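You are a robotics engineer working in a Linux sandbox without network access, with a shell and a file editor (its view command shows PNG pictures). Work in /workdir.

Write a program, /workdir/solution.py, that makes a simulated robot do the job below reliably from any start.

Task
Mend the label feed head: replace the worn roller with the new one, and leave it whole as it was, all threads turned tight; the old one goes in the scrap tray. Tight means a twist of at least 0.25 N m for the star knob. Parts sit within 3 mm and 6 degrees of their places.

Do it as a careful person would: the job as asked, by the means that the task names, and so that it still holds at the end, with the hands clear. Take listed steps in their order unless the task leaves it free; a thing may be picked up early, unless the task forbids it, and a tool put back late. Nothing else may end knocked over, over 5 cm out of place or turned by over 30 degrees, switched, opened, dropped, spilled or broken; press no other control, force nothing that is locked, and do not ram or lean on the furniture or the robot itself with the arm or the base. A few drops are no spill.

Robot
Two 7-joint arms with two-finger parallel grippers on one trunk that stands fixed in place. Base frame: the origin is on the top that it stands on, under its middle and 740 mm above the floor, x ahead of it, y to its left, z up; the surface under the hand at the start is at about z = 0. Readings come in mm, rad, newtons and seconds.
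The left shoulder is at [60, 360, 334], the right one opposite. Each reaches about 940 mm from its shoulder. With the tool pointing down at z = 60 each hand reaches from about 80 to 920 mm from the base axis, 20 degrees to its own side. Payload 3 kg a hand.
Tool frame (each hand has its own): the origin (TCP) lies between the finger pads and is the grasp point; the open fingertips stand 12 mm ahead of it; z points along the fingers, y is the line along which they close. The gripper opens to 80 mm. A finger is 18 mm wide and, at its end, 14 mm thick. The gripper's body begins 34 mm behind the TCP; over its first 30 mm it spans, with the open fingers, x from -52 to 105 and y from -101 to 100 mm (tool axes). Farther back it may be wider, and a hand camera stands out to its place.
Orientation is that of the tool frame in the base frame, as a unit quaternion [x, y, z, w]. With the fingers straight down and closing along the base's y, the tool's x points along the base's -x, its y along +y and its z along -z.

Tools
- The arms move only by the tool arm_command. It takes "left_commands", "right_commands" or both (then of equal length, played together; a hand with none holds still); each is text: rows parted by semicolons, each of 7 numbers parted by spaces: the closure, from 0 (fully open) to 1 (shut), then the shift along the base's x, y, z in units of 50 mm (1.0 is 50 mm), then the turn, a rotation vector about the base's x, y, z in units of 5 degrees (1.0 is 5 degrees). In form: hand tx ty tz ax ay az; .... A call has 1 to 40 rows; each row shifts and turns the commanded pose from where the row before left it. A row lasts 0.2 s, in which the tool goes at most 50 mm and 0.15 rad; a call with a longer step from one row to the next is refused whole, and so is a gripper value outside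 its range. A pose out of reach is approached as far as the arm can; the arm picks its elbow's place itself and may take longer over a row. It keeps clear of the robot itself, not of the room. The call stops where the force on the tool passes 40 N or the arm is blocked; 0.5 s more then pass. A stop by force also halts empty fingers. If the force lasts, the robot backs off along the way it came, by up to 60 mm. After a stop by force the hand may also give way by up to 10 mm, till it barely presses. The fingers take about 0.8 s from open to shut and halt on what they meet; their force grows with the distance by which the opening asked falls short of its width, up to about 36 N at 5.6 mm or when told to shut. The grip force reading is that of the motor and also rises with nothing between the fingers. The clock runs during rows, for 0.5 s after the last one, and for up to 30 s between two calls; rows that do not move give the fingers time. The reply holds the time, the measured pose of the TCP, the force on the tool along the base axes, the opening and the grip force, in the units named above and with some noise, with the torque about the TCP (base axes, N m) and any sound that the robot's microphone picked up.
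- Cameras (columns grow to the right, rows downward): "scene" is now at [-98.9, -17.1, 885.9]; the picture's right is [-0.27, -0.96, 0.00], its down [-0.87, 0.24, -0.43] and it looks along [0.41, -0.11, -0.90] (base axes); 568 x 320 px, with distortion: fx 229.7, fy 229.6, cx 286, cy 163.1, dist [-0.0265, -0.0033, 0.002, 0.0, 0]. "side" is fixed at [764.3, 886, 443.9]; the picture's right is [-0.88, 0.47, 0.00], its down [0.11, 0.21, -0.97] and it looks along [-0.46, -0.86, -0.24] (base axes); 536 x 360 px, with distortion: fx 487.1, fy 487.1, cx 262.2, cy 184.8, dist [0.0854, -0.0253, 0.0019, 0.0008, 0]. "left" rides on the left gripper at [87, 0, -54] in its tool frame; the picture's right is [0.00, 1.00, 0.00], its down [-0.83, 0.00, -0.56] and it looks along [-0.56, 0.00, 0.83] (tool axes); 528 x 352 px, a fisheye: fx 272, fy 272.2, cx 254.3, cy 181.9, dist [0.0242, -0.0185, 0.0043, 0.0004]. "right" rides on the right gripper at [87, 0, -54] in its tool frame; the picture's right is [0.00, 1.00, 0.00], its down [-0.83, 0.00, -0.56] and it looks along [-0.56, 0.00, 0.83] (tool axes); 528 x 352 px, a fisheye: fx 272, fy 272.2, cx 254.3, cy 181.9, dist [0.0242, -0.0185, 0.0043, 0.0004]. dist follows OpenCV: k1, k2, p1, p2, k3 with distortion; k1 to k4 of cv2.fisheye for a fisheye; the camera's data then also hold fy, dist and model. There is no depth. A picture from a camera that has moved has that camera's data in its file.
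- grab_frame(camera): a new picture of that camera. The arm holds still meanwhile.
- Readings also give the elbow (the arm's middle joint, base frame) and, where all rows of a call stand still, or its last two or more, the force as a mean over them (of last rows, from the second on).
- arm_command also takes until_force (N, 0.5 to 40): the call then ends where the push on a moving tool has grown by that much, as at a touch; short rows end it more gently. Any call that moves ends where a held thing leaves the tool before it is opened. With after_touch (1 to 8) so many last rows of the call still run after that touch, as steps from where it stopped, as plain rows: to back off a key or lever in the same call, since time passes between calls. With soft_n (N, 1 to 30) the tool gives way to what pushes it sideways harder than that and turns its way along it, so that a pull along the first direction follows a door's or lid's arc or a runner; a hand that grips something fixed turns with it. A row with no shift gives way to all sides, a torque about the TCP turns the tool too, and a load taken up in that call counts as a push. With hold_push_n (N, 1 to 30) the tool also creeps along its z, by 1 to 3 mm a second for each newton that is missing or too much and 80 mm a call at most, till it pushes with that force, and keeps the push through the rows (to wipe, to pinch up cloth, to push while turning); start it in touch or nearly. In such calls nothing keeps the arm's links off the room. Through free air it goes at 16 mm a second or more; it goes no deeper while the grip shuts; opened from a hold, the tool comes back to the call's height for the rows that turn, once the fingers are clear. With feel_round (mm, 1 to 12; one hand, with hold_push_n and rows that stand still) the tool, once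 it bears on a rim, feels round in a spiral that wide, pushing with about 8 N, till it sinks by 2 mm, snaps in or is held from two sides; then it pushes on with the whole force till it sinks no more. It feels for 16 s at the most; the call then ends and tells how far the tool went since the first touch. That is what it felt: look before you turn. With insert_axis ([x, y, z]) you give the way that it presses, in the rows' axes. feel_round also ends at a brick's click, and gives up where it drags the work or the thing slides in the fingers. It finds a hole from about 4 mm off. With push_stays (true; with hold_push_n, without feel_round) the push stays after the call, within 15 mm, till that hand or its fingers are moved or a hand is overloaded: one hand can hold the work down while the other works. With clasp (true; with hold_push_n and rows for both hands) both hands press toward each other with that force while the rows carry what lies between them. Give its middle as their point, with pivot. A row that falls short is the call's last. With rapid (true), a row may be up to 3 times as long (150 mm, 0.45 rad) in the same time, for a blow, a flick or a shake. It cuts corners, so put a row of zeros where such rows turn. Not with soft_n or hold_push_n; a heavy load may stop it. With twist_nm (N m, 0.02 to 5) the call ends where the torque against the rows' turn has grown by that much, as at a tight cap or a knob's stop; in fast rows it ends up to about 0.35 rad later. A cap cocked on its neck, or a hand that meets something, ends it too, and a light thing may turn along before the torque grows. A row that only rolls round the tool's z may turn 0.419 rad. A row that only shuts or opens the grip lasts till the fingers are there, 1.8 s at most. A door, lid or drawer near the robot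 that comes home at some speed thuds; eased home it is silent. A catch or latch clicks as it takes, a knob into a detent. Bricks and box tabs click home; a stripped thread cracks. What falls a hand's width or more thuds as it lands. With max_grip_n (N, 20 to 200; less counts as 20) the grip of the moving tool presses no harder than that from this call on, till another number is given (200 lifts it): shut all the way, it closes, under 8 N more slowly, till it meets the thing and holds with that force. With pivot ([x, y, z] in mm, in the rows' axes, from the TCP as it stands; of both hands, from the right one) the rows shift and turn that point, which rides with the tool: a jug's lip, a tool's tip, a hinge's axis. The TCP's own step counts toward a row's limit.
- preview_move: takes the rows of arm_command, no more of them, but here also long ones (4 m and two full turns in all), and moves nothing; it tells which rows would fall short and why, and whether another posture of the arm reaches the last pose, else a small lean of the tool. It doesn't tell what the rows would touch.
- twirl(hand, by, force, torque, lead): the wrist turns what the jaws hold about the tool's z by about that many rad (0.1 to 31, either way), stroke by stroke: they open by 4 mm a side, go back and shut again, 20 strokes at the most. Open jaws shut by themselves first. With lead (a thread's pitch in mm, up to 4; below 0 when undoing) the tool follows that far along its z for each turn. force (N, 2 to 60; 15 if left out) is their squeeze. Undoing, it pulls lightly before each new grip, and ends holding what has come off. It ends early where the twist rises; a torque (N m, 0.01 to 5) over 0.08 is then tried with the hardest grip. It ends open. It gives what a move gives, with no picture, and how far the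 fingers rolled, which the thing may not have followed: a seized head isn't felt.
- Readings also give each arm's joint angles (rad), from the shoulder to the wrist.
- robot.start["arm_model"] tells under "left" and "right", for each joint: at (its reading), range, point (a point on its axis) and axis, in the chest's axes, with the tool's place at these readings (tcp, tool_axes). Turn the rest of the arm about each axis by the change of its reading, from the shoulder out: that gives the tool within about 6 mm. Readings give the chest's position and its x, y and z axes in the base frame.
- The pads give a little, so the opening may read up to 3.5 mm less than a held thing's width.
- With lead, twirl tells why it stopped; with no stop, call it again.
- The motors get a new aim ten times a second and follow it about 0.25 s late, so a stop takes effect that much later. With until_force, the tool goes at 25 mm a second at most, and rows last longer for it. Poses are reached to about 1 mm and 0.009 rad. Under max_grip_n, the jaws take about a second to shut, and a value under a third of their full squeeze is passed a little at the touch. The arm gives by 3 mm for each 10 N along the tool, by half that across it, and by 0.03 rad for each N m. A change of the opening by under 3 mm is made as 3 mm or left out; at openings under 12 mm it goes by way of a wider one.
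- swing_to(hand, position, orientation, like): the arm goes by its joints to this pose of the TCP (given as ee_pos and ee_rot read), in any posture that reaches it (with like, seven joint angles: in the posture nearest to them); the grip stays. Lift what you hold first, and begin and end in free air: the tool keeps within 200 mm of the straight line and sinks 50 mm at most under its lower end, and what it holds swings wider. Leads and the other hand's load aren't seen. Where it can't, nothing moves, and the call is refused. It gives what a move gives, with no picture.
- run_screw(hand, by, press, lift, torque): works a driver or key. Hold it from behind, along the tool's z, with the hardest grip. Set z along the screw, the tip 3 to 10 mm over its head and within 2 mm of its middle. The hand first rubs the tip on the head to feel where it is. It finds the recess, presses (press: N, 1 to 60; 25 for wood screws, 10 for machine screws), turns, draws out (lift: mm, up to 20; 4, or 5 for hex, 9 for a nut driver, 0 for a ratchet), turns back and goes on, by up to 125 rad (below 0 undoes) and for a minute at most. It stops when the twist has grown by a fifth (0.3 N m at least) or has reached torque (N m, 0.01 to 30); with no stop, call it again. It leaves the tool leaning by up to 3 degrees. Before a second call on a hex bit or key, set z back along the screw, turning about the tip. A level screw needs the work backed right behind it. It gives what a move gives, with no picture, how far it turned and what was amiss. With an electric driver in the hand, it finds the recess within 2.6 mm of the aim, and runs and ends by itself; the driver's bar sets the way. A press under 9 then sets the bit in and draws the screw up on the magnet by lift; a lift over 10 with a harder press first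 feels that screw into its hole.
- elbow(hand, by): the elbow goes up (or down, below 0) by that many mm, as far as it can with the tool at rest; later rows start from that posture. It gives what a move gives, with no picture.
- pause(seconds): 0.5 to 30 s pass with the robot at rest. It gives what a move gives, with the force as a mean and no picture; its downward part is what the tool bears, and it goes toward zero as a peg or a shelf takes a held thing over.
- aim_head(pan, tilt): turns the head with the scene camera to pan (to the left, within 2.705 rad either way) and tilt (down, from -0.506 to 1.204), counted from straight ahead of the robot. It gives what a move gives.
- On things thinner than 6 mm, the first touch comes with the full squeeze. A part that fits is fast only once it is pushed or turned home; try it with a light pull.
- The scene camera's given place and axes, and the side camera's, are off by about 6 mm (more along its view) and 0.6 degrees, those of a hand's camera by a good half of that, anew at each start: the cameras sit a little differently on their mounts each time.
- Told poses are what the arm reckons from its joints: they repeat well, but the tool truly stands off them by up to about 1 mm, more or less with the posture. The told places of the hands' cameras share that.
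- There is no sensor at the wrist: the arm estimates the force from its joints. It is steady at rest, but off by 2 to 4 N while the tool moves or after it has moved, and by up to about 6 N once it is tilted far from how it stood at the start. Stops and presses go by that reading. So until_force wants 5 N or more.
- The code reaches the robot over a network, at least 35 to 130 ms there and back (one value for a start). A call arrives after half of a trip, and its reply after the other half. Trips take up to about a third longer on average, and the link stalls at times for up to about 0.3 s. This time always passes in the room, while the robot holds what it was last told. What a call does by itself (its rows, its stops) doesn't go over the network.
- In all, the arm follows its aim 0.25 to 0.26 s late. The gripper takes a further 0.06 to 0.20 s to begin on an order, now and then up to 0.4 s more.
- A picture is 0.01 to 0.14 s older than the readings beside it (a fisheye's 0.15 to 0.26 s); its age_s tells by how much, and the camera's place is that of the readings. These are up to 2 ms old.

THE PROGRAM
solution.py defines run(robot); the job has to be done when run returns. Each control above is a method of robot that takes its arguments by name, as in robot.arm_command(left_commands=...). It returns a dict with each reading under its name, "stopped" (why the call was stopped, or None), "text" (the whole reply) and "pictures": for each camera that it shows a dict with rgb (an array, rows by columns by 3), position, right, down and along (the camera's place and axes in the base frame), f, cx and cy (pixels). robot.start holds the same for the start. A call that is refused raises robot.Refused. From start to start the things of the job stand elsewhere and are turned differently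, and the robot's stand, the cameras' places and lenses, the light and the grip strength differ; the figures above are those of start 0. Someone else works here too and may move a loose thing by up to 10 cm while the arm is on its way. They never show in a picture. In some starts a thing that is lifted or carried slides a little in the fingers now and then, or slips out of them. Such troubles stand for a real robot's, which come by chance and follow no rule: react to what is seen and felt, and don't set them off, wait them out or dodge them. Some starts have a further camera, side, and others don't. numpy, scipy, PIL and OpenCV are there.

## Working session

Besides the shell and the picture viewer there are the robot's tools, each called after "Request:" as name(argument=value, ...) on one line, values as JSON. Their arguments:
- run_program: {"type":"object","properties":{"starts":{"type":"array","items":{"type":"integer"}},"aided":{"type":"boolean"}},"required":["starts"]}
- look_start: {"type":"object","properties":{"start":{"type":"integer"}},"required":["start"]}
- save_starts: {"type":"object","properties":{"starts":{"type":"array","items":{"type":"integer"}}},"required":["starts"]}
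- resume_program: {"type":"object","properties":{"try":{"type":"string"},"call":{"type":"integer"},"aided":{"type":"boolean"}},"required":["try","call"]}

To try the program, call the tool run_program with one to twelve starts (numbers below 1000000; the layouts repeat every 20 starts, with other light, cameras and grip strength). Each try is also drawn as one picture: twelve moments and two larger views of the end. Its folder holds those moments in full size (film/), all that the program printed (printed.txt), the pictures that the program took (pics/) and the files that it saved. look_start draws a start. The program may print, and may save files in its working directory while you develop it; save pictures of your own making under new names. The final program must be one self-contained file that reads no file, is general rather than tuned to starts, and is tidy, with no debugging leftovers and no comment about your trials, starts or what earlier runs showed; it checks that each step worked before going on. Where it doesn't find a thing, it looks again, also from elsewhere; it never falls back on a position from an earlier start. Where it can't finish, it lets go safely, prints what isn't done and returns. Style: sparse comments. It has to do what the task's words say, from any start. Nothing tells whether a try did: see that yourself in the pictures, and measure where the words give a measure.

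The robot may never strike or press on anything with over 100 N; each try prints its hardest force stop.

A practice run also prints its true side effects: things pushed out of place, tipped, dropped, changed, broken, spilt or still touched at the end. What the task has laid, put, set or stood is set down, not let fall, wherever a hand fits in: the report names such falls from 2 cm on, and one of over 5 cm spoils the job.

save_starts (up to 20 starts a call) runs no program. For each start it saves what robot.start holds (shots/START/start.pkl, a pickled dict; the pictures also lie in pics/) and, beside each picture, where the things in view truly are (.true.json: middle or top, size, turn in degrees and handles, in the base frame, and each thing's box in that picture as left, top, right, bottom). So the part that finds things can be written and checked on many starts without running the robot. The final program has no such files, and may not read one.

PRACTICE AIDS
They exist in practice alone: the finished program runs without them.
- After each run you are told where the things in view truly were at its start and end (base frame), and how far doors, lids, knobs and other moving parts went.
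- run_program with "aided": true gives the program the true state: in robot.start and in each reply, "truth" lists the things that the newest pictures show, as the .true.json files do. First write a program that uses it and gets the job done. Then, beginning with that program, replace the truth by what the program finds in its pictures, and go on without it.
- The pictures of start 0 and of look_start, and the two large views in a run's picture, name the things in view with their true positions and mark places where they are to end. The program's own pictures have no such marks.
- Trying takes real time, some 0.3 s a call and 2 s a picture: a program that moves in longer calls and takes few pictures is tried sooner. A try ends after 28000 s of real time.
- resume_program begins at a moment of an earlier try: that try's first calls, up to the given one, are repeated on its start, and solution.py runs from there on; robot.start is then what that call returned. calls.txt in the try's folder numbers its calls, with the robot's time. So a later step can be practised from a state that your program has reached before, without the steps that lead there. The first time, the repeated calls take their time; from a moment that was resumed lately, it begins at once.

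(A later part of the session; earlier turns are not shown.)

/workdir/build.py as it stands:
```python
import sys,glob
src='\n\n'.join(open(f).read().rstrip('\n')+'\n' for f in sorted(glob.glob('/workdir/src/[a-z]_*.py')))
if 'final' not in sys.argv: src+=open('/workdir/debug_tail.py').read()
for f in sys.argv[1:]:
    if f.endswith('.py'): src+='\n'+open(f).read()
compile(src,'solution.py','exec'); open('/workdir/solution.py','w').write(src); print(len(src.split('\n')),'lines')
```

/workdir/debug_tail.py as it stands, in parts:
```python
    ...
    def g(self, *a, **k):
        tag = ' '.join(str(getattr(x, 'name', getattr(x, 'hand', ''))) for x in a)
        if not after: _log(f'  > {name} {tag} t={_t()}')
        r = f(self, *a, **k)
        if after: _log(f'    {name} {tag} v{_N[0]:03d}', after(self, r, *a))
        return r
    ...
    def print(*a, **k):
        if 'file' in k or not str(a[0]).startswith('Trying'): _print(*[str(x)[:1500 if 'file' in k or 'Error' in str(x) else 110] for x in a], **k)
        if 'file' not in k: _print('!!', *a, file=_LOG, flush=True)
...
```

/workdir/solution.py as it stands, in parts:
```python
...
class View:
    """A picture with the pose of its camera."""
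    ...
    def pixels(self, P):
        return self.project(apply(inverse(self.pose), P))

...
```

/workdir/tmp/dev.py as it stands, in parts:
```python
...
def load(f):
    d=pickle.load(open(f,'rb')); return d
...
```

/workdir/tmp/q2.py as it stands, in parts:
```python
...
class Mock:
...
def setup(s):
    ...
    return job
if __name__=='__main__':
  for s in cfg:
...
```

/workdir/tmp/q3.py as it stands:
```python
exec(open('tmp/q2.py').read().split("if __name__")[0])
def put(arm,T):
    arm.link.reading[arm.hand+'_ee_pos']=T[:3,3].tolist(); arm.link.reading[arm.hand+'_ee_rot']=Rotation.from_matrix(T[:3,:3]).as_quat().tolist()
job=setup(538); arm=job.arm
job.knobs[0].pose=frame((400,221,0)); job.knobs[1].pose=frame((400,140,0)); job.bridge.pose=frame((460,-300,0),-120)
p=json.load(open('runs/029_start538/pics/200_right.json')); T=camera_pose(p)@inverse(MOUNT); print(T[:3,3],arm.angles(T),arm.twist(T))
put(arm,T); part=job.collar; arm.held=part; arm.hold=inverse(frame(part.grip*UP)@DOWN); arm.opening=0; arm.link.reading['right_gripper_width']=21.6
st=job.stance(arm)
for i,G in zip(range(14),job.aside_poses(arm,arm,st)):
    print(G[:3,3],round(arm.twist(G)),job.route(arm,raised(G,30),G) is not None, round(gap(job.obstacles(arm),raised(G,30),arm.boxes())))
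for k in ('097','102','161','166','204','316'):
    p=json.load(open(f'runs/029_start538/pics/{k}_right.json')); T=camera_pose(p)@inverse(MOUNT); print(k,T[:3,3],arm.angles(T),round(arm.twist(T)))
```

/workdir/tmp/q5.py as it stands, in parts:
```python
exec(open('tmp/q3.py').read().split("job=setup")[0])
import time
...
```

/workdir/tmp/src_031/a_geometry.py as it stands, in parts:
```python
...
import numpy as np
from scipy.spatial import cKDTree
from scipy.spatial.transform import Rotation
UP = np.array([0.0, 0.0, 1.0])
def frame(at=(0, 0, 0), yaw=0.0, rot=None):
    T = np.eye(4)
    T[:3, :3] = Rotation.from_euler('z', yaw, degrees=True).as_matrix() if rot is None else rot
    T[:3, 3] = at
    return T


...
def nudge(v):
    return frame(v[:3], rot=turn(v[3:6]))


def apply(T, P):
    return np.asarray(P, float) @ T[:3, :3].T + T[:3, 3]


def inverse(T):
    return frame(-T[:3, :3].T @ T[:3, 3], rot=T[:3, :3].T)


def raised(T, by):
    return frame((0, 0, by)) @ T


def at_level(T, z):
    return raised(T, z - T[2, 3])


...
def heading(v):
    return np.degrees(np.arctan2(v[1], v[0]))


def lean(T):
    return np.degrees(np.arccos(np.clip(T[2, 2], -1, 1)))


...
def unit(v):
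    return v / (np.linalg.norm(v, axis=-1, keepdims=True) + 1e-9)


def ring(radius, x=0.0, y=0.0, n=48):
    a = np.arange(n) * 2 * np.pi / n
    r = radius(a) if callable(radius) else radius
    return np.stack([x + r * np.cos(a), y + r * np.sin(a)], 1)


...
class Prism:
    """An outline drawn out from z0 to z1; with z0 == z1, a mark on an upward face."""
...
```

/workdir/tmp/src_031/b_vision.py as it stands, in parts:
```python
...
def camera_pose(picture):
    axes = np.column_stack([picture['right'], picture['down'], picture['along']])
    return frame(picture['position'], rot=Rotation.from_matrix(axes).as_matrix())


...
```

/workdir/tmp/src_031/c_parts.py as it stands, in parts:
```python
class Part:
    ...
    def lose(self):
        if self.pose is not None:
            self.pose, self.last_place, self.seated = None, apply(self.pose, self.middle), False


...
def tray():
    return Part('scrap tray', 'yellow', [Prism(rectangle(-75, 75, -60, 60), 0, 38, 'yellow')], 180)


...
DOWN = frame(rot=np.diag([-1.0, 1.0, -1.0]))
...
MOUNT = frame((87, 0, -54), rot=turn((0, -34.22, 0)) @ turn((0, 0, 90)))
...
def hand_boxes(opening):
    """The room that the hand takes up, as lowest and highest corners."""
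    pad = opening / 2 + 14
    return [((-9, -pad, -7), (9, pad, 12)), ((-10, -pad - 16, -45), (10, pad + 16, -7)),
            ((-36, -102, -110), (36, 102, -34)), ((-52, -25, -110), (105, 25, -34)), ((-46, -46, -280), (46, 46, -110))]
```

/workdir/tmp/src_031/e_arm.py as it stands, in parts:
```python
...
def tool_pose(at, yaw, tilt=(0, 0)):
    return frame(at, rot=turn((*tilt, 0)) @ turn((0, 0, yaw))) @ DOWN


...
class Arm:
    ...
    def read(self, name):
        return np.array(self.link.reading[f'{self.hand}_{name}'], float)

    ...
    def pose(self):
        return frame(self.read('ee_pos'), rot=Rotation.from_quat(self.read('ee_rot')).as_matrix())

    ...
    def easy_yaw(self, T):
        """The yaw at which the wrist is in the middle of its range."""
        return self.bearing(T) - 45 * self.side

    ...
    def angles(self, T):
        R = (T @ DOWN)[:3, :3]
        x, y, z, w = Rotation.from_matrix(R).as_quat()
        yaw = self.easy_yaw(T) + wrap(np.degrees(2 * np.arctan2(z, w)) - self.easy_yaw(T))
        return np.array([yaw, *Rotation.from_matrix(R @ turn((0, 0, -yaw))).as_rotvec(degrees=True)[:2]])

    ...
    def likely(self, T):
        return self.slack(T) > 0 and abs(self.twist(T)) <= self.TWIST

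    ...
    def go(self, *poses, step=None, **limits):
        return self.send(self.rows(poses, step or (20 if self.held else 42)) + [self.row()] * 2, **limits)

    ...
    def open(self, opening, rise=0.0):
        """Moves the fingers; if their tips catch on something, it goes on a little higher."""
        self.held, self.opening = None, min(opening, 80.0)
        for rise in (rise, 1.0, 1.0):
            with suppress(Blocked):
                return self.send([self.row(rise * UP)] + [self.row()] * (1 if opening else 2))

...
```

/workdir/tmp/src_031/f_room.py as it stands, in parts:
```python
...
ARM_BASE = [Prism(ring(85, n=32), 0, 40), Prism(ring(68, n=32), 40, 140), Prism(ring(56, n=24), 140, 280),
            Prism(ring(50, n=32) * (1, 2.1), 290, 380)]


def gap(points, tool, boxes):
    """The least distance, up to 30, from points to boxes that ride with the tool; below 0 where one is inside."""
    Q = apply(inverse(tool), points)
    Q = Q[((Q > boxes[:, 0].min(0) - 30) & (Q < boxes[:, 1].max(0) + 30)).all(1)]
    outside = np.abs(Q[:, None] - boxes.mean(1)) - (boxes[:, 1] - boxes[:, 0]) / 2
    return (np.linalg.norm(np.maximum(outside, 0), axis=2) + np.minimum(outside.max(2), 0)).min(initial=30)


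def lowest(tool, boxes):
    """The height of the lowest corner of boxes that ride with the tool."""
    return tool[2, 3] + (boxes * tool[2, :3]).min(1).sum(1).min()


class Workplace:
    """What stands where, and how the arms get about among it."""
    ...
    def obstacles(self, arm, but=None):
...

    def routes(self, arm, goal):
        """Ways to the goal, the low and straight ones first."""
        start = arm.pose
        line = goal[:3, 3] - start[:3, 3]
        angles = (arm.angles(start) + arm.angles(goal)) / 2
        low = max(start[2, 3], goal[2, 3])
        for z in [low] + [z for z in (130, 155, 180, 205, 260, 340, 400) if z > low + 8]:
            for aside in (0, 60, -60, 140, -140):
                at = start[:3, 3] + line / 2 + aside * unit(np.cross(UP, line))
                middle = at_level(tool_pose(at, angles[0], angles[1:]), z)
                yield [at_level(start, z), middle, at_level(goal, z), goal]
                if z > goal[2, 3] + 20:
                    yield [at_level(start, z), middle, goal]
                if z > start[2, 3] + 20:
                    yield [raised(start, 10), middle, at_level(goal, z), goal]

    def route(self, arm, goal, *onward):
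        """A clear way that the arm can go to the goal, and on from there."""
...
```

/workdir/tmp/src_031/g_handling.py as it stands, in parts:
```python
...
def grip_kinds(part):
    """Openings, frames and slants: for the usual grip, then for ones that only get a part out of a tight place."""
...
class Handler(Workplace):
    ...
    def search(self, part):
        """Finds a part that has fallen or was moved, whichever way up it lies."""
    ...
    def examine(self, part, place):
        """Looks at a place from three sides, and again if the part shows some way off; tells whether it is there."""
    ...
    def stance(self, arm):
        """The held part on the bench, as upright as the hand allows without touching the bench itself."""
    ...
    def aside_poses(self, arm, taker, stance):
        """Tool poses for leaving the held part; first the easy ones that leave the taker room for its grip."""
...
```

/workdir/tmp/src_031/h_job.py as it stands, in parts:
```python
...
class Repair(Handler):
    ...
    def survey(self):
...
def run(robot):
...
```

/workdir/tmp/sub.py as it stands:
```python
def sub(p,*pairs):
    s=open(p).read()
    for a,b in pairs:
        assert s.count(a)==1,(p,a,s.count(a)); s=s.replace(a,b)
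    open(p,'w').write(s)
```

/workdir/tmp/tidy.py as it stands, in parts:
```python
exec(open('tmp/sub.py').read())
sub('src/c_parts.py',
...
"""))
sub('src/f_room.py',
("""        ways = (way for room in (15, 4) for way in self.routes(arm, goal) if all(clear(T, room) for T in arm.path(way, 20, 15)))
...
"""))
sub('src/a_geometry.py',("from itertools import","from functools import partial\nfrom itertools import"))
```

View /workdir/runs/031_start719/film.png

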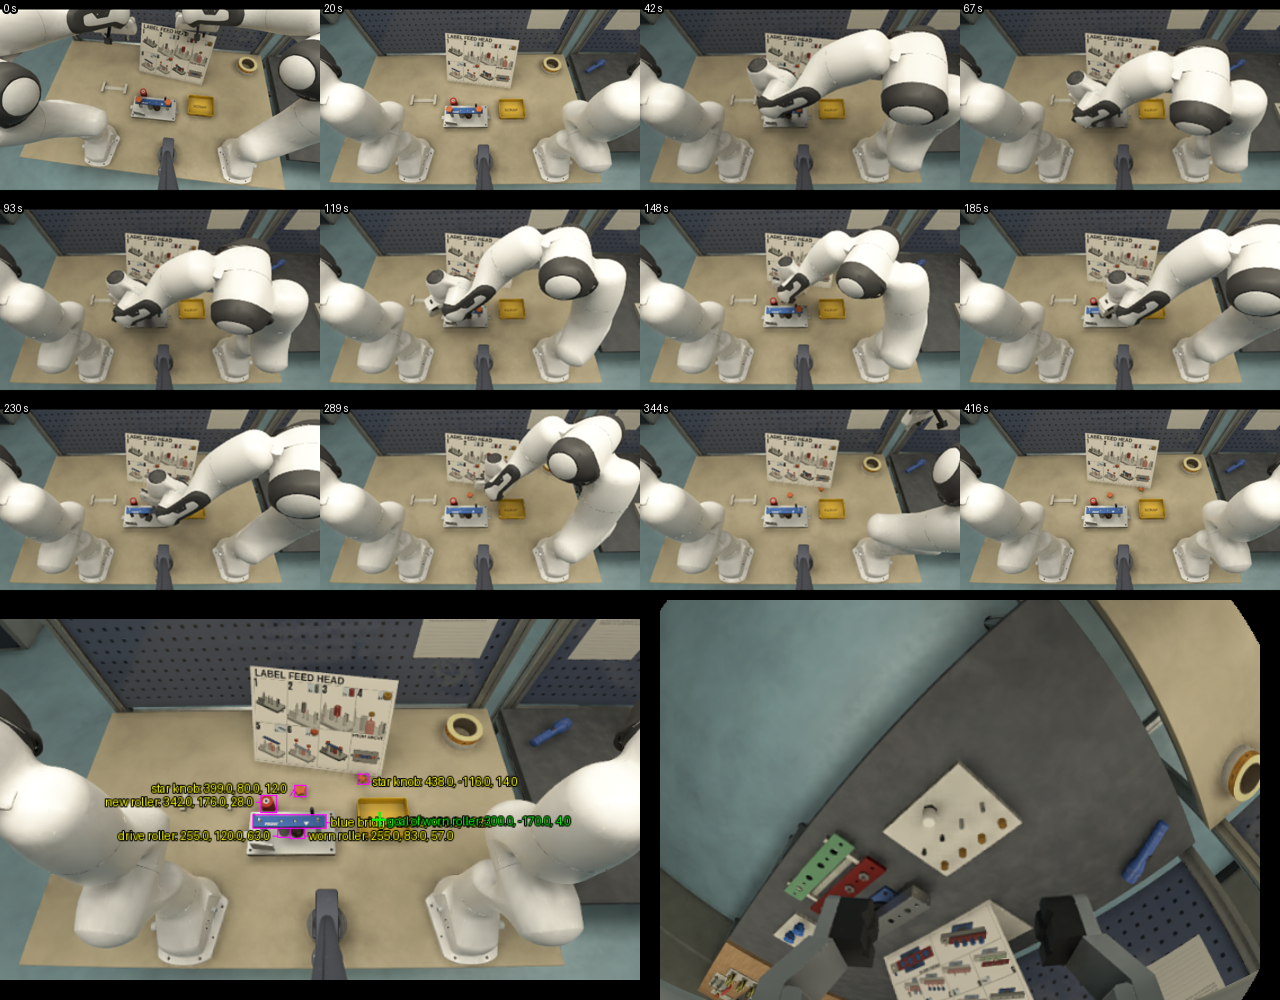

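```bash
cd /workdir && python - <<'EOF'
from PIL import Image
n=['174_right','182_right','187_right','197_right','204_right','228_left']
W=Image.new('RGB',(528*2,352*3))
for i,k in enumerate(n): W.paste(Image.open(f'runs/031_start719/pics/{k}.png'),(528*(i%2),352*(i//2)))
W.save('tmp/m719.png')
EOF
ls runs/031_start719/pics | grep side; cat shots/19/pics/*scene*.true.json 2>/dev/null | head -c 1800 || ls shots/19
```

```text
000_side.json
000_side.png
{"time_s": 0.0, "things": [{"name": "drive roller", "centre": [255.0, 120.0, 63.0], "size": [32.0, 32.0, 68.0], "yaw": -90.0, "tilt": 0, "foot_top_z": [29.0, 97.0], "box": [238, 173, 249, 182]}, {"name": "new roller", "centre": [342.0, 176.0, 28.0], "size": [40.0, 40.0, 56.0], "yaw": -137.0, "tilt": 0, "foot_top_z": [0.0, 56.0], "box": [220, 146, 235, 161]}, {"name": "brass collar", "centre": [255.0, 83.0, 91.0], "size": [24.0, 24.0, 12.0], "yaw": -90.0, "tilt": 0, "foot_top_z": [85.0, 97.0]}, {"name": "blue bridge", "centre": [255.0, 100.0, 102.0], "size": [196.0, 32.0, 8.0], "yaw": -90.0, "tilt": 0, "foot_top_z": [98.0, 106.0], "box": [214, 161, 280, 175]}, {"name": "star knob", "centre": [255.0, 178.0, 117.0], "size": [37.0, 32.0, 23.0], "yaw": -90.0, "tilt": 0, "foot_top_z": [106.0, 129.0], "box": [213, 161, 227, 173]}, {"name": "star knob", "centre": [255.0, 22.0, 117.0], "size": [37.0, 32.0, 23.0], "yaw": -90.0, "tilt": 0, "foot_top_z": [106.0, 129.0], "box": [266, 158, 279, 170]}, {"name": "worn roller", "centre": [255.0, 83.0, 57.0], "size": [40.0, 40.0, 56.0], "yaw": -90.0, "tilt": 0, "foot_top_z": [29.0, 85.0], "box": [248, 173, 262, 183]}, {"name": "scrap tray", "top": [300.0, -170.0, 4.0], "size": [144.0, 114.0], "yaw": -90.0}, {"name": "leaflet", "centre": [580.0, 14.0, 133.0], "size": [420.0, 193.0, 265.0], "yaw":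 -99.0, "tilt": 0, "foot_top_z": [0.0, 265.0], "box": [206, 30, 340, 126]}, {"name": "parts rest", "centre": [370.0, 370.0, 8.0], "size": [160.0, 70.0, 16.0], "yaw": -90.0, "tilt": 0, "foot_top_z": [0.0, 16.0], "box": [149, 142, 199, 164]}, {"name": "scrap tray", "centre": [300.0, -170.0, 19.0], "size": [150.0, 120.0, 38.0], "yaw": -90.0, "tilt": 0, "foot_top_z": [0.0, 38.0], "box": [307, 143, 356, 181]}]}
```

View /workdir/tmp/m719.png

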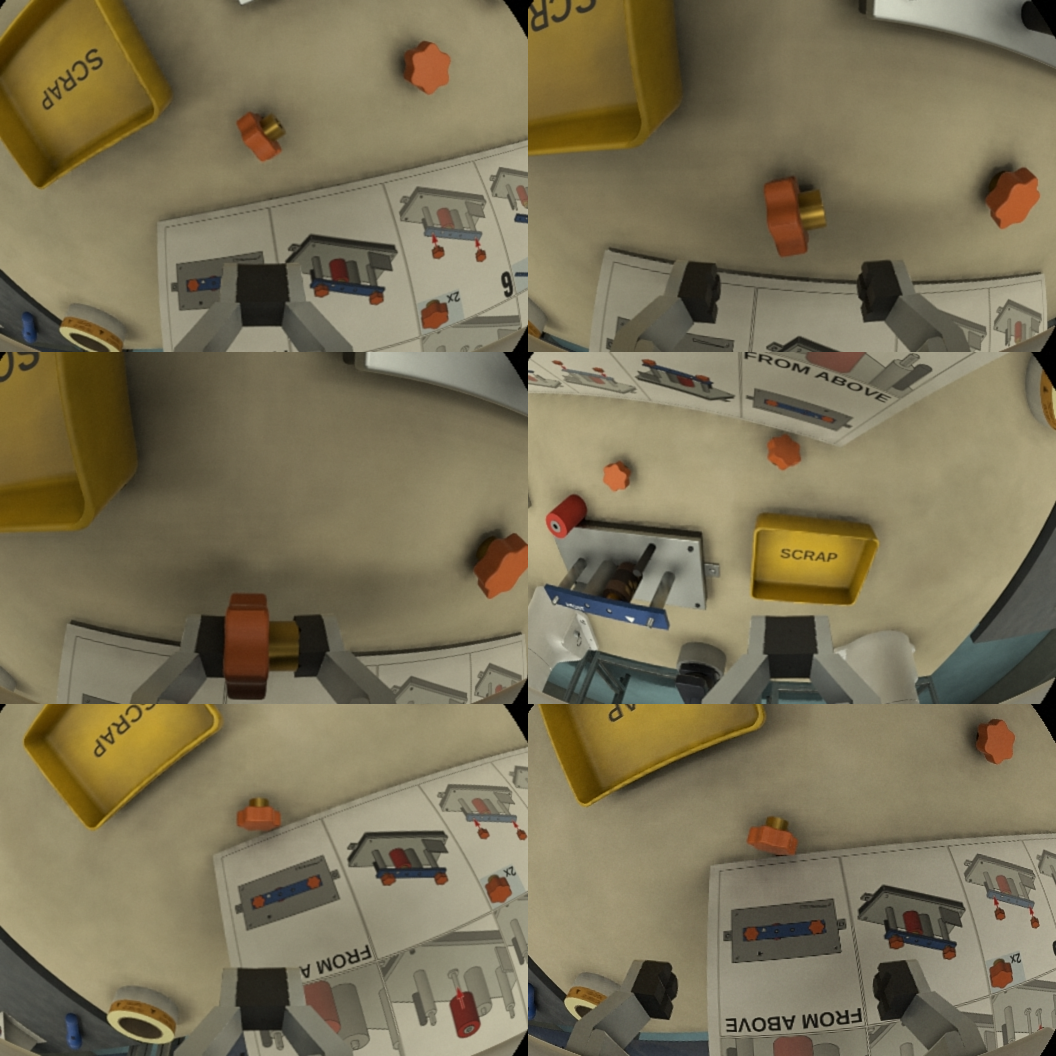

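```bash
cd /workdir && cat > tmp/slips.py <<'EOF'
import glob,re,numpy as np
rows=[]
for f in sorted(glob.glob('runs/0[12]*/log.txt')):
    L=open(f).read().split('\n')
    for i,l in enumerate(L):
        m=re.search(r'!! Trying again: the (.*) slipped',l)
        if not m: continue
        ps=[x for x in L[max(0,i-6):i] if ' p=[' in x]
        if not ps: continue
        p=np.array(eval(re.search(r'p=(\[.*?\])',ps[-1]).group(1)))
        forced=any('FORCE' in x.upper().replace('FORCE=','').replace('UNTIL_FORCE','') and 'drop' in x.lower() for x in L[max(0,i-6):i])
        res=None
        for x in L[i+1:i+200]:
            if 'slipped' in x: break
            k=re.search(r'locate '+m.group(1)+r'.*\| true (\[.*?\]) y\S+ l(\S+)',x)
            if k: res=(np.array(eval(k.group(1))),float(k.group(2))); break
        if res is not None: rows.append((m.group(1).split()[-1],round(p[2]),round(np.linalg.norm(res[0][:2]-p[:2])),res[1],f[5:17],tuple(p[:2].round().astype(int).tolist())))
for r in sorted(rows): print(*r)
EOF
python tmp/slips.py; cat tmp/mix.py
```

```text
bridge 38 1 0.0 017_start66/ (540, 120)
bridge 38 2 0.0 018_start95/ (520, 160)
bridge 39 1 0.0 024_start196 (400, 300)
bridge 40 1 0.0 025_start205 (301, 118)
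bridge 42 0 0.0 017_start66/ (540, 120)
bridge 44 1 0.0 017_start66/ (540, 120)
bridge 45 0 0.0 027_start243 (500, 201)
bridge 78 0 0.0 027_start247 (400, -440)
bridge 86 2 0.0 025_start215 (520, 159)
bridge 93 2 0.0 027_start243 (499, 200)
bridge 105 2 0.0 027_start256 (395, 283)
bridge 105 83 0.0 019_start115 (444, 203)
bridge 117 0 0.0 027_start245 (380, 240)
bridge 138 1 0.0 023_start171 (500, 179)
bridge 143 0 0.0 023_start176 (305, -150)
bridge 154 1 9.0 024_start185 (339, 1)
bridge 154 7 6.0 027_start240 (338, 176)
bridge 154 28 12.0 018_start98/ (320, -12)
bridge 155 0 0.0 020_start139 (386, -249)
bridge 155 0 0.0 027_start256 (396, 282)
bridge 155 1 0.0 018_start89/ (492, -383)
bridge 155 1 0.0 020_start137 (422, -210)
bridge 155 1 6.0 027_start241 (355, -60)
bridge 155 15 13.0 027_start249 (338, -130)
bridge 155 37 180.0 023_start176 (379, 198)
bridge 155 44 173.0 026_start231 (438, 125)
bridge 155 61 180.0 017_start62/ (413, 101)
bridge 155 103 0.0 016_start45/ (315, -73)
bridge 180 15 6.0 016_start49/ (300, -85)
bridge 180 51 180.0 016_start41/ (310, -123)
bridge 274 78 180.0 020_start121 (492, 194)
bridge 340 97 90.0 019_start108 (396, 215)
bridge 420 790 90.0 018_start84/ (61, 850)
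bridge 420 794 178.0 024_start198 (60, 850)
bridge 420 864 90.0 027_start258 (60, 850)
bridge 420 871 90.0 027_start258 (60, 850)
bridge 420 972 168.0 025_start207 (61, 849)
bridge 420 1112 0.0 025_start214 (59, 850)
bridge 420 1236 0.0 026_start224 (61, 850)
bridge 420 1311 180.0 019_start100 (60, 849)
bridge 420 1322 0.0 027_start252 (61, 850)
bridge 420 1334 0.0 022_start147 (60, 850)
collar 96 1 0.0 024_start196 (460, -121)
collar 98 1 0.0 027_start258 (419, 20)
collar 99 0 0.0 027_start240 (439, 199)
collar 106 1 0.0 023_start175 (220, -61)
collar 128 125 180.0 025_start206 (180, -79)
collar 130 1 0.0 018_start91/ (375, -187)
collar 133 0 0.0 020_start137 (407, -11)
collar 133 0 0.0 026_start222 (255, -217)
collar 144 1 0.0 027_start247 (305, 33)
collar 154 1 0.0 018_start82/ (365, -80)
collar 155 0 0.0 020_start132 (356, 44)
collar 155 1 0.0 016_start44/ (280, -45)
collar 155 1 0.0 018_start86/ (209, -38)
collar 155 1 0.0 020_start127 (218, 50)
collar 155 2 0.0 027_start244 (380, 200)
collar 155 19 0.0 018_start91/ (381, -186)
collar 155 65 90.0 024_start193 (318, 112)
collar 155 137 90.0 018_start96/ (383, -95)
collar 156 1 0.0 020_start136 (400, -118)
collar 156 1 0.0 024_start190 (359, 96)
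collar 156 238 90.0 022_start151 (269, -215)
collar 180 82 180.0 016_start58/ (377, 198)
collar 420 762 0.0 025_start214 (61, 850)
collar 420 974 0.0 024_start189 (61, 849)
knob 44 3 0.0 026_start222 (240, 20)
knob 50 1 0.0 019_start115 (461, -140)
knob 95 14 54.0 024_start183 (400, -160)
knob 106 0 0.0 016_start47/ (180, -40)
knob 122 1 0.0 027_start241 (399, -100)
knob 130 102 180.0 024_start198 (447, 74)
knob 143 1 0.0 016_start41/ (420, -118)
knob 150 1 0.0 024_start181 (401, -101)
knob 152 80 90.0 026_start223 (401, -62)
knob 162 1 0.0 027_start256 (459, -200)
knob 166 1 0.0 027_start255 (306, -172)
knob 169 0 0.0 018_start82/ (256, -187)
knob 172 21 180.0 016_start51/ (291, -216)
knob 179 2 0.0 027_start255 (304, -253)
knob 179 58 180.0 018_start91/ (246, -42)
knob 179 109 54.0 027_start244 (333, 82)
knob 179 169 0.0 024_start193 (279, 184)
knob 180 0 0.0 018_start95/ (304, -270)
knob 180 0 0.0 018_start97/ (317, 14)
knob 180 0 0.0 024_start190 (409, -69)
knob 180 0 0.0 027_start243 (342, -125)
knob 180 1 0.0 018_start88/ (385, -218)
knob 180 1 0.0 018_start96/ (302, 17)
knob 180 1 0.0 027_start240 (256, -120)
knob 180 1 0.0 027_start245 (304, -178)
knob 180 2 0.0 017_start77/ (407, -15)
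knob 180 12 0.0 025_start215 (467, -179)
knob 180 13 180.0 027_start248 (376, -201)
knob 180 25 0.0 022_start156 (435, -112)
knob 180 29 0.0 025_start205 (442, -120)
knob 180 58 90.0 018_start86/ (449, -28)
knob 180 75 54.0 017_start68/ (342, -231)
knob 180 117 180.0 027_start258 (330, 152)
knob 180 226 54.0 024_start196 (436, -222)
knob 180 364 90.0 017_start76/ (304, -40)
knob 180 452 90.0 020_start127 (182, -42)
knob 181 0 0.0 018_start95/ (410, -176)
knob 181 197 90.0 017_start64/ (309, -26)
knob 204 386 54.0 016_start42/ (247, -51)
knob 205 1 0.0 017_start68/ (445, -201)
knob 205 57 90.0 016_start49/ (422, -269)
knob 205 118 180.0 016_start57/ (280, 165)
knob 205 284 180.0 016_start56/ (303, -15)
knob 205 348 180.0 016_start48/ (308, -20)
knob 419 977 180.0 018_start98/ (62, 850)
knob 420 645 0.0 026_start207 (61, 850)
knob 420 688 0.0 028_start258 (60, 850)
knob 420 717 0.0 017_start78/ (61, 850)
knob 420 723 0.0 026_start228 (60, 850)
knob 420 748 180.0 024_start197 (60, 850)
knob 420 776 90.0 016_start48/ (60, 850)
knob 420 787 0.0 018_start98/ (61, 850)
knob 420 818 90.0 024_start197 (60, 850)
knob 420 833 0.0 024_start197 (60, 850)
knob 420 842 0.0 017_start64/ (61, 850)
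knob 420 846 54.0 024_start197 (62, 850)
knob 420 858 0.0 020_start130 (61, 849)
knob 420 936 0.0 024_start198 (60, 850)
knob 420 974 0.0 025_start209 (61, 850)
roller 74 1 0.0 023_start171 (127, -26)
roller 80 10 0.0 027_start247 (390, 326)
roller 120 97 90.0 027_start256 (440, -20)
roller 145 1 0.0 018_start89/ (405, 200)
roller 156 190 90.0 016_start47/ (376, 206)
roller 163 1 0.0 027_start258 (300, -168)
roller 163 102 90.0 020_start139 (341, 176)
roller 163 174 90.0 024_start181 (218, -14)
roller 171 59 180.0 016_start58/ (155, 154)
roller 179 90 180.0 020_start120 (332, -215)
roller 180 0 0.0 027_start244 (312, 10)
roller 180 0 0.0 027_start249 (329, -133)
roller 180 0 0.0 027_start249 (376, 179)
roller 180 1 0.0 018_start81/ (303, -224)
roller 180 1 0.0 020_start120 (316, -14)
roller 180 1 0.0 020_start135 (227, 2)
roller 180 1 0.0 024_start196 (352, -121)
roller 180 2 0.0 018_start88/ (114, 153)
roller 180 3 0.0 020_start135 (423, -243)
roller 180 43 90.0 018_start80/ (306, 4)
roller 180 57 90.0 018_start98/ (378, -1)
roller 180 62 84.0 027_start243 (304, 102)
roller 180 66 90.0 027_start245 (373, -228)
roller 180 67 90.0 027_start255 (235, -94)
roller 180 84 90.0 024_start185 (251, -112)
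roller 180 103 90.0 027_start248 (337, -98)
roller 180 108 180.0 020_start136 (324, -146)
roller 180 145 90.0 027_start241 (230, -187)
roller 180 166 90.0 020_start125 (250, -113)
roller 205 34 0.0 016_start58/ (396, -2)
roller 206 392 90.0 024_start198 (342, 23)
roller 230 33 0.0 016_start47/ (322, -77)
roller 420 648 0.0 023_start172 (60, 850)
roller 420 720 0.0 026_start227 (61, 850)
roller 420 720 90.0 026_start207 (61, 850)
roller 420 821 90.0 027_start243 (61, 850)
roller 420 869 0.0 027_start244 (61, 849)
roller 420 1049 0.0 023_start176 (60, 850)

# ---- practice harness: in some tries the bridge is first turned face down; in the others two parts are let fall
_take_off0 = Repair.take_off
_done = []
def take_off(self, part):
    _take_off0(self, part)
    if part is self.bridge and not _done and _flip[0]:
        _done.append(1); part.pose = part.pose @ part.flip
        _log('!! pretending')
        self.persist(lambda: _take_off0(self, part))
        part.lose()
Repair.take_off = take_off
_flip = [False]

# ---- practice harness: lets chosen parts fall on purpose, to exercise the recovery
_rng = None
_plan = {}
_travel0 = Repair.travel
def travel(self, arm, choices):
    global _rng
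    if _rng is None:
        seed = int(abs(self.link.robot.start['pictures']['scene']['position'][0]) * 1000 + self.link.robot.start['pictures']['scene']['f'] * 100)
        _rng = np.random.default_rng(seed)
        for name in _rng.choice([p.name for p in self.parts if p.width], 3, replace=False):
            _plan[name] = 1 if 'roller' in name else int(_rng.integers(1, 3))
        _flip[0] = _rng.random() < 0.1
        if _flip[0]: _plan.clear()
        _log('!! plan', _plan)
    part = arm.held
    if part is not None and part.name in _plan:
        _plan[part.name] -= 1
        if _plan[part.name] == 0:
            choices = list(choices)
            way = next((w for w in (self.route(arm, *c) for c in choices) if w), None)
            if way:
                path = arm.path(way, 20, 8)
                k = int(len(path) * _rng.uniform(0.05, 0.9))
                arm.go(*path[1:k + 1])
                tilt = _rng.choice([0]) * _rng.choice([-1, 1])
                if part is self.bridge: tilt *= 0.3
                T = raised(arm.pose, 25 if tilt else 0) @ nudge((0, 0, 0, 0, tilt, 0))
                if gap(self.obstacles(arm), T, arm.boxes()) > 5 and lowest(T, arm.boxes()) > 10 and 'fall short' not in arm.preview(T):
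                    arm.go(T)
                _log('!! dropping', part.name, _fmt(part.pose))
                held, arm.held = arm.held, None
                arm.opening = part.width + 12; arm.send([arm.row()] * 2)
                arm.opening = 0; arm.held = held; arm.send([arm.row()] * 4)
    return _travel0(self, arm, choices)
Repair.travel = travel
```

```bash
cd /workdir && cat > tmp/e.py <<'EOF'
exec(open('tmp/sub.py').read())
sub('src/f_room.py',
('''    def routes(self, arm, goal):
        """Ways to the goal, the low and straight ones first."""
        start = arm.pose
''','''    def low_route(self, arm, goal):
        """The straight way to the goal, no higher above the bench than what stands there calls for."""
        points, boxes, path = self.obstacles(arm), arm.boxes(), arm.path([goal], 20, 8)
        heights = []
        for T in path:
            T = raised(T, -lowest(T, boxes))
            blocked = [z for z in range(CARRY_HEIGHT, 200, 12) if gap(points, raised(T, z), boxes) < 18]
            heights.append(max(blocked, default=CARRY_HEIGHT - 12) + 12)
        heights = maximum_filter1d(heights, 3)
        corners = np.flatnonzero(np.diff(heights, 2, prepend=-1, append=-1))
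        return [raised(path[i], heights[i] - lowest(path[i], boxes)) for i in corners] + [goal]

    def routes(self, arm, goal):
        """Ways to the goal, the low and straight ones first."""
        if arm.held:
            yield self.low_route(arm, goal)
        start = arm.pose
'''),
("""            Prism(ring(50, n=32) * (1, 2.1), 290, 380)]
""","""            Prism(ring(50, n=32) * (1, 2.1), 290, 380)]
CARRY_HEIGHT = 60
"""))
sub('src/a_geometry.py',("from scipy.spatial import cKDTree","from scipy.ndimage import maximum_filter1d\nfrom scipy.spatial import cKDTree"))
EOF
python tmp/e.py; python build.py final
cat > tmp/q7.py <<'EOF'
exec(open('tmp/q3.py').read().split("job=setup")[0])
import time, solution
def stats(job,arm,part,goal,low):
    f=Workplace.low_route
    if not low: Workplace.low_route=lambda s,a,g:[raised(g,-200)]
    t=time.time(); way=job.route(arm,goal); t=time.time()-t; Workplace.low_route=f
    if way is None: return None
    z=np.array([part.heights(T@arm.hold).min() for T in arm.path(way,20,8)])
    return len(z),int((z>95).sum()),len(way),t,z
tot=np.zeros((2,2))
for s in cfg:
    job=setup(s); arm=job.arm; out=[]; arm.opening=0
    def carry(part,start,goal):
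        global tot
        put(arm,start); arm.link.reading[arm.hand+'_gripper_width']=part.width
        r=[stats(job,arm,part,goal,low) for low in (0,1)]
        if None in r: out.append(part.name[:5]+' none'); return
        tot+=[x[:2] for x in r]; out.append(f'{part.name[:5]} {r[0][1]}/{r[0][0]}>{r[1][1]}/{r[1][0]} w{r[1][2]}')
        if s in (538,300): print(part.name,r[1][4],round(r[1][3],2))
    for part,top,tw in ((job.knobs[0],117,110),(job.knobs[1],117,110),(job.bridge,117,None),(job.collar,105,0)):
        yaw=0 if part.long else arm.easy_yaw(part.seat)+tw+90
        part.pose=part.seat@frame(yaw=yaw)
        arm.held=part; arm.hold=inverse(part.facing@frame(part.grip*UP)@DOWN)
        start=at_level(part.pose,top+14)@inverse(arm.hold)
        st=job.stance(arm); T=next(job.aside_poses(arm,arm,st)); carry(part,start,raised(T,30)); part.pose=T@arm.hold
    part=job.worn; arm.held=part; arm.hold=inverse(frame(part.grip*UP)@DOWN)
    start=tool_pose(at_level(part.seat,119+50)[:3,3],arm.easy_yaw(part.seat)); g=job.tray.pose@frame((0,0,4+75+50))
    carry(part,start,tool_pose(g[:3,3],arm.easy_yaw(g))); part.pose=job.tray.pose
    part=job.new; arm.held=part
    carry(part,tool_pose(raised(part.pose,75)[:3,3],arm.easy_yaw(part.pose)),start)
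    print(s,*out,sep='  ')
print(tot)
EOF
python tmp/q7.py
```

```text
1602 lines
first star knob [131. 144. 144. 144. 144. 132. 116. 100.  84.  84.  84.  72.  72.  60.  45.  30.] 0.53
second star knob [131. 144. 144. 144. 144. 132. 120. 108. 108.  96.  84.  72.  72.  58.  44.  30.] 0.39
bridge [131. 144. 144. 144. 144. 144. 144. 136. 128. 120. 108.  96.  96.  96.  84.  72.  60.  60.  60.  60.  60.  60.  72.  84.  84.  84.  84.  76.  68.  60.  60.  60.  45.  30.] 1.11
collar [119. 132. 132. 132. 132. 132. 126. 120. 120. 112. 104.  96.  96.  96.  90.  84.  72.  60.  60.  60.  60.  60.  60.  60.  60.  45.  30.] 0.77
worn roller [119. 132. 138. 144. 144. 144. 144. 144. 144. 132. 120. 108.  92.  76.  60.  60.  60.  60.  60.  60.  60.  79.] 0.63
new roller [ 25.  43.  60.  60.  60.  76.  92. 108. 126. 144. 144. 144. 144. 144. 144. 138. 132. 132. 132. 119.] 0.45
300  first 14/18>8/16 w9  secon 14/18>10/16 w9  bridg 28/32>14/34 w12  colla 25/29>14/27 w10  worn  20/21>12/22 w7  new r 15/20>13/20 w8
321  first 16/20>10/19 w10  secon 20/24>10/21 w9  bridg 26/30>13/30 w9  colla 21/25>14/25 w10  worn  22/23>22/23 w4  new r 15/20>15/21 w9
343  first 16/20>12/18 w8  secon 18/22>11/22 w10  bridg 26/30>19/36 w15  colla 23/27>16/22 w12  worn  24/25>12/22 w7  new r 17/22>16/22 w9
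364  first 34/38>25/32 w12  secon 34/38>20/33 w11  bridg 28/32>19/36 w14  colla 21/25>19/23 w7  worn  24/25>11/22 w6  new r 11/16>12/17 w5
386  first 18/22>11/21 w9  secon 26/30>19/31 w12  bridg 26/30>36/44 w18  colla 17/21>12/18 w7  worn  20/21>12/22 w7  new r 17/22>13/22 w7
407  first 30/34>16/29 w11  secon 16/20>9/19 w7  bridg 30/34>33/40 w14  colla 13/17>8/16 w7  worn  18/22>18/22 w3  new r 17/22>15/23 w11
429  first 36/40>25/34 w13  secon 28/32>24/39 w17  bridg 30/34>20/38 w15  colla 33/37>33/37 w4  worn  20/21>11/22 w6  new r 9/15>9/15 w4
451  first 14/18>8/16 w7  secon 22/26>19/26 w11  bridg 28/32>14/34 w15  colla 17/21>10/17 w7  worn  22/23>22/23 w4  new r 10/17>10/17 w4
473  first 38/42>20/36 w21  secon 30/34>30/34 w4  bridg 37/41>31/41 w11  colla 43/47>43/47 w4  worn  20/21>11/24 w10  new r 11/16>11/15 w8
495  first 24/28>11/21 w7  secon 22/26>20/26 w12  bridg 28/32>16/32 w6  colla 13/17>9/14 w7  worn  24/25>12/22 w7  new r 23/28>16/29 w10
516  first 16/20>9/19 w8  secon 22/26>19/27 w11  bridg 28/32>16/32 w6  colla 19/23>11/20 w10  worn  24/25>12/22 w7  new r 15/20>14/21 w8
first star knob [131. 144. 144. 144. 144. 144. 144. 144. 144. 132. 132. 132. 132. 132. 120. 120. 108.  96.  96.  96.  84.  84.  84.  84.  84.  84.  72.  72.  72.  72.  72.  72.  60.  45.  30.] 0.95
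second star knob [131. 144. 144. 144. 144. 144. 144. 144. 132. 132. 132. 132. 120. 108.  96.  96.  96.  84.  84.  84.  84.  84.  84.  84.  72.  60.  60.  60.  45.  30.] 0.71
bridge [131. 144. 144. 144. 144. 144. 144. 136. 128. 120. 120. 114. 108.  96.  84.  72.  60.  60.  60.  60.  60.  60.  60.  60.  60.  60.  60.  60.  60.  60.  45.  30.] 0.65
collar [119. 132. 132. 132. 132. 120. 120. 108.  96.  96.  96.  96.  84.  72.  72.  60.  60.  45.  30.] 0.43
worn roller [119. 132. 138. 144. 144. 144. 144. 144. 144. 127. 110.  94.  77.  60.  60.  60.  60.  60.  60.  60.  60.  79.] 0.44
new roller [ 25.  35.  47.  59.  71.  83.  94. 106. 118. 130. 130. 130. 130. 130. 130. 130. 130. 119.] 0.66
538  first 38/42>20/35 w14  secon 32/36>17/30 w11  bridg 28/32>14/32 w8  colla 19/23>12/19 w11  worn  24/25>11/22 w6  new r 11/18>11/18 w4
[[1890. 1618.]
 [1842. 1150.]]
```

```bash
cd /workdir && cat > tmp/q8.py <<'EOF'
exec(open('tmp/q3.py').read().split("job=setup")[0])
def replay(run,hand):
    job=Repair(Mock(pickle.load(open(f'shots/{int(run.split("start")[1])%20}/start.pkl','rb')))); job.link.reading=dict(job.link.reading)
    files=[f for f in sorted(glob.glob(f'runs/{run}/pics/*.json')) if '000_' not in f]; job.files=iter(files)
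    def picture(cam):
        f=next(job.files); p=json.load(open(f)); p['rgb']=np.array(Image.open(f[:-4]+'png').convert('RGB'))
        if cam!='scene': put(job.arms[cam=='right'],camera_pose(p)@inverse(MOUNT))
        return p
    job.link.picture=picture; job.link.call=lambda *a,**k:None; job.park=lambda a:None; job.travel=lambda *a:None
    job.survey(); return job
if __name__=='__main__':
    job=replay('031_start719','right'); arm=job.arm; part=job.knobs[1]; job.knobs[0].pose=frame((399,80,0)); part.lose()
    job.files=iter(f'runs/031_start719/pics/{k}_right.json' for k in (197,200,204)); job.link.reading['right_gripper_width']=0
    print(job.examine(part,np.array([442,-119,12.])),apply(part.pose,part.middle),part.pose[:3,2].round(2)*100,lean(part.pose))
    st=job.bench.standing; s=st[(st[:,0]<600)&(np.abs(st[:,1]+116)<10)]; print([(x,s[s[:,0]==x][:,2].max()) for x in np.unique(s[:,0])[:8]])
    pickle.dump((job.head,job.bench,[p.pose for p in job.parts]),open('tmp/s719.pkl','wb'))
    for shift in (0,10,20,30):
      job.bench.standing=st+(shift,0,0)
      for a in job.arms:
        for k,(opening,frames,slants) in enumerate(grip_kinds(part)):
            boxes,floor=np.array(hand_boxes(min(opening,80)),float),part.heights(part.pose).min(); pts=job.obstacles(a,part); r=[]
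            for slant in slants:
                for T,way in product(frames,{slant,-slant}):
                    tool=T@nudge((0,0,0,0,way,0))@frame((part.grip-part.core)*UP)@DOWN
                    short=max(floor+0.9-lowest(tool,boxes),0)
                    if short<9 and lean(tool@DOWN)<55:
                        tool=raised(tool,short)
                        if a.likely(tool): r.append((round(gap(pts,tool,boxes),1),way,a.angles(tool).round().tolist()))
            if r: print(shift,a.hand,k,sorted(r)[-2:])
EOF
python tmp/q8.py
```

```text
True [ 439. -116.   14.] [ 65. -47.  59.] 53.77408942354869
[(np.float64(470.0), np.float64(22.0)), (np.float64(480.0), np.float64(66.0)), (np.float64(490.0), np.float64(88.0)), (np.float64(500.0), np.float64(110.0)), (np.float64(510.0), np.float64(132.0)), (np.float64(520.0), np.float64(154.0)), (np.float64(530.0), np.float64(198.0)), (np.float64(540.0), np.float64(220.0))]
0 left 1 [(np.float64(-12.1), 75, [-216.0, -12.0, -17.0]), (np.float64(-11.9), 90, [-216.0, -21.0, -29.0])]
0 left 2 [(np.float64(-12.8), 75, [-216.0, -12.0, -17.0]), (np.float64(-10.9), 90, [-216.0, -21.0, -29.0])]
0 left 3 [(np.float64(-5.5), 30, [-150.0, 15.0, -26.0]), (np.float64(-4.7), -15, [-0.0, -0.0, -15.0])]
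0 right 0 [(np.float64(-41.0), 0, [-36.0, 31.0, 44.0])]
0 right 1 [(np.float64(-12.1), 75, [144.0, -12.0, -17.0]), (np.float64(-11.9), 90, [144.0, -21.0, -29.0])]
0 right 2 [(np.float64(-12.8), 75, [144.0, -12.0, -17.0]), (np.float64(-10.9), 90, [144.0, -21.0, -29.0])]
0 right 3 [(np.float64(-5.5), 30, [210.0, 15.0, -26.0]), (np.float64(-4.7), -15, [0.0, 0.0, -15.0])]
10 left 1 [(np.float64(-9.1), 75, [-216.0, -12.0, -17.0]), (np.float64(-8.7), 90, [-216.0, -21.0, -29.0])]
10 left 2 [(np.float64(-6.3), 75, [-216.0, -12.0, -17.0]), (np.float64(-6.3), 90, [-216.0, -21.0, -29.0])]
10 left 3 [(np.float64(-0.5), 30, [-195.0, -8.0, -29.0]), (np.float64(0.1), 30, [-180.0, -0.0, -30.0])]
10 right 0 [(np.float64(-41.0), 0, [-36.0, 31.0, 44.0])]
10 right 1 [(np.float64(-9.1), 75, [144.0, -12.0, -17.0]), (np.float64(-8.7), 90, [144.0, -21.0, -29.0])]
10 right 2 [(np.float64(-6.3), 75, [144.0, -12.0, -17.0]), (np.float64(-6.3), 90, [144.0, -21.0, -29.0])]
10 right 3 [(np.float64(-0.5), 30, [165.0, -8.0, -29.0]), (np.float64(0.1), 30, [180.0, -0.0, -30.0])]
20 left 1 [(np.float64(-6.2), -75, [-36.0, -12.0, -17.0]), (np.float64(-6.2), 75, [-216.0, -12.0, -17.0])]
20 left 2 [(np.float64(-3.4), -75, [-36.0, -12.0, -17.0]), (np.float64(-3.4), 75, [-216.0, -12.0, -17.0])]
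20 left 3 [(np.float64(5.8), 0, [-0.0, 0.0, 0.0]), (np.float64(8.8), 30, [-180.0, -0.0, -30.0])]
20 right 0 [(np.float64(-41.0), 0, [-36.0, 31.0, 44.0])]
20 right 1 [(np.float64(-6.2), -75, [-36.0, -12.0, -17.0]), (np.float64(-6.2), 75, [144.0, -12.0, -17.0])]
20 right 2 [(np.float64(-3.4), -75, [-36.0, -12.0, -17.0]), (np.float64(-3.4), 75, [144.0, -12.0, -17.0])]
20 right 3 [(np.float64(5.8), 0, [0.0, 0.0, 0.0]), (np.float64(8.8), 30, [180.0, -0.0, -30.0])]
30 left 1 [(np.float64(-3.3), -75, [-36.0, -12.0, -17.0]), (np.float64(-3.3), 75, [-216.0, -12.0, -17.0])]
30 left 2 [(np.float64(-0.5), -75, [-36.0, -12.0, -17.0]), (np.float64(-0.5), 75, [-216.0, -12.0, -17.0])]
30 left 3 [(np.float64(11.9), 0, [15.0, 0.0, 0.0]), (np.float64(15.8), 0, [-0.0, 0.0, 0.0])]
30 right 0 [(np.float64(-41.0), 0, [-36.0, 31.0, 44.0])]
30 right 1 [(np.float64(-3.3), -75, [-36.0, -12.0, -17.0]), (np.float64(-3.3), 75, [144.0, -12.0, -17.0])]
30 right 2 [(np.float64(-0.5), -75, [-36.0, -12.0, -17.0]), (np.float64(-0.5), 75, [144.0, -12.0, -17.0])]
30 right 3 [(np.float64(11.9), 0, [15.0, 0.0, 0.0]), (np.float64(15.8), 0, [0.0, 0.0, 0.0])]
```

```bash
cd /workdir && cat > tmp/shape.py <<'EOF'
def run(robot):
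    job = Repair(robot); arm = job.arms[0]
    side = robot.start['pictures']['side']; eye, along = np.array(side['position']), np.array(side['along'])
    at = eye + 430 * unit(along * (1, 1, 0)); at[2] = eye[2] - 110
    out = []
    for yaw in (heading(along) + 90, heading(along) + 180):
        arm.go(tool_pose(at, yaw)); arm.open(50)
        out.append((job.link.picture('side'), arm.pose, arm.read('gripper_width')))
    _pk.dump(out, open('shape.pkl', 'wb'))
EOF
python build.py tmp/shape.py
```

```text
1698 lines
```

Request:
run_program(starts=[0], aided=true)

```text
start 0: the program ran to its end; ended at 9 s after 6 calls; force stops 0; side effects: none; picture: runs/032_start0/film.png
truly, at the start (base frame, mm): drive roller middle [255.0, -80.0, 63.0], turned -90.0 degrees; new roller middle [256.0, 91.0, 28.0], turned 152.0 degrees; blue bridge middle [255.0, -100.0, 102.0], turned -90.0 degrees; star knob middle [255.0, -22.0, 117.0], turned -90.0 degrees; star knob middle [255.0, -178.0, 117.0], turned -90.0 degrees; worn roller middle [255.0, -117.0, 57.0], turned -90.0 degrees; scrap tray top [300.0, -370.0, 4.0], turned -90.0 degrees; leaflet middle [558.0, -56.0, 133.0], turned -99.0 degrees; scrap tray middle [300.0, -370.0, 19.0], turned -90.0 degrees; parts rest middle [370.0, 170.0, 8.0], turned -90.0 degrees
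truly, at the end (base frame, mm): drive roller middle [255.0, -80.0, 63.0], turned -90.0 degrees; new roller middle [256.0, 91.0, 28.0], turned 152.0 degrees; blue bridge middle [255.0, -100.0, 102.0], turned -90.0 degrees; star knob middle [255.0, -22.0, 117.0], turned -90.0 degrees; star knob middle [255.0, -178.0, 117.0], turned -90.0 degrees; worn roller middle [255.0, -117.0, 57.0], turned -90.0 degrees; scrap tray top [300.0, -370.0, 4.0], turned -90.0 degrees; scrap tray middle [300.0, -370.0, 19.0], turned -90.0 degrees
```

```bash
cd /workdir && cp tmp/solution_031.py solution.py && cat > tmp/q9.py <<'EOF'
import sys,pickle; sys.path.insert(0,'/workdir')
from solution import *
from PIL import Image
tiles=[]
for p,T,w in pickle.load(open('runs/032_start0/shape.pkl','rb')):
    v=View(p,camera_pose(p)); S=3
    im=cv2.resize(p['rgb'],None,fx=S,fy=S,interpolation=cv2.INTER_CUBIC)
    ax=0 if not tiles else 1
    for lo,hi in hand_boxes(float(w)):
        P=np.zeros((4,3)); P[:,ax]=[lo[ax],hi[ax],hi[ax],lo[ax]]; P[:,2]=[lo[2],lo[2],hi[2],hi[2]]
        cv2.polylines(im,[np.round((v.pixels(apply(T,P))+.5)*S).astype(np.int32)],True,(255,0,0),1)
    c=((v.pixels(T[:3,3][None])[0]+.5)*S).astype(int); cv2.circle(im,tuple(c),3,(0,255,0))
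    tiles.append(im[max(c[1]-700,0):c[1]+90,c[0]-420:c[0]+420])
h=min(t.shape[0] for t in tiles); Image.fromarray(np.hstack([t[-h:] for t in tiles])).save('tmp/q9.png')
EOF
python tmp/q9.py
```

```text
(no output)
```

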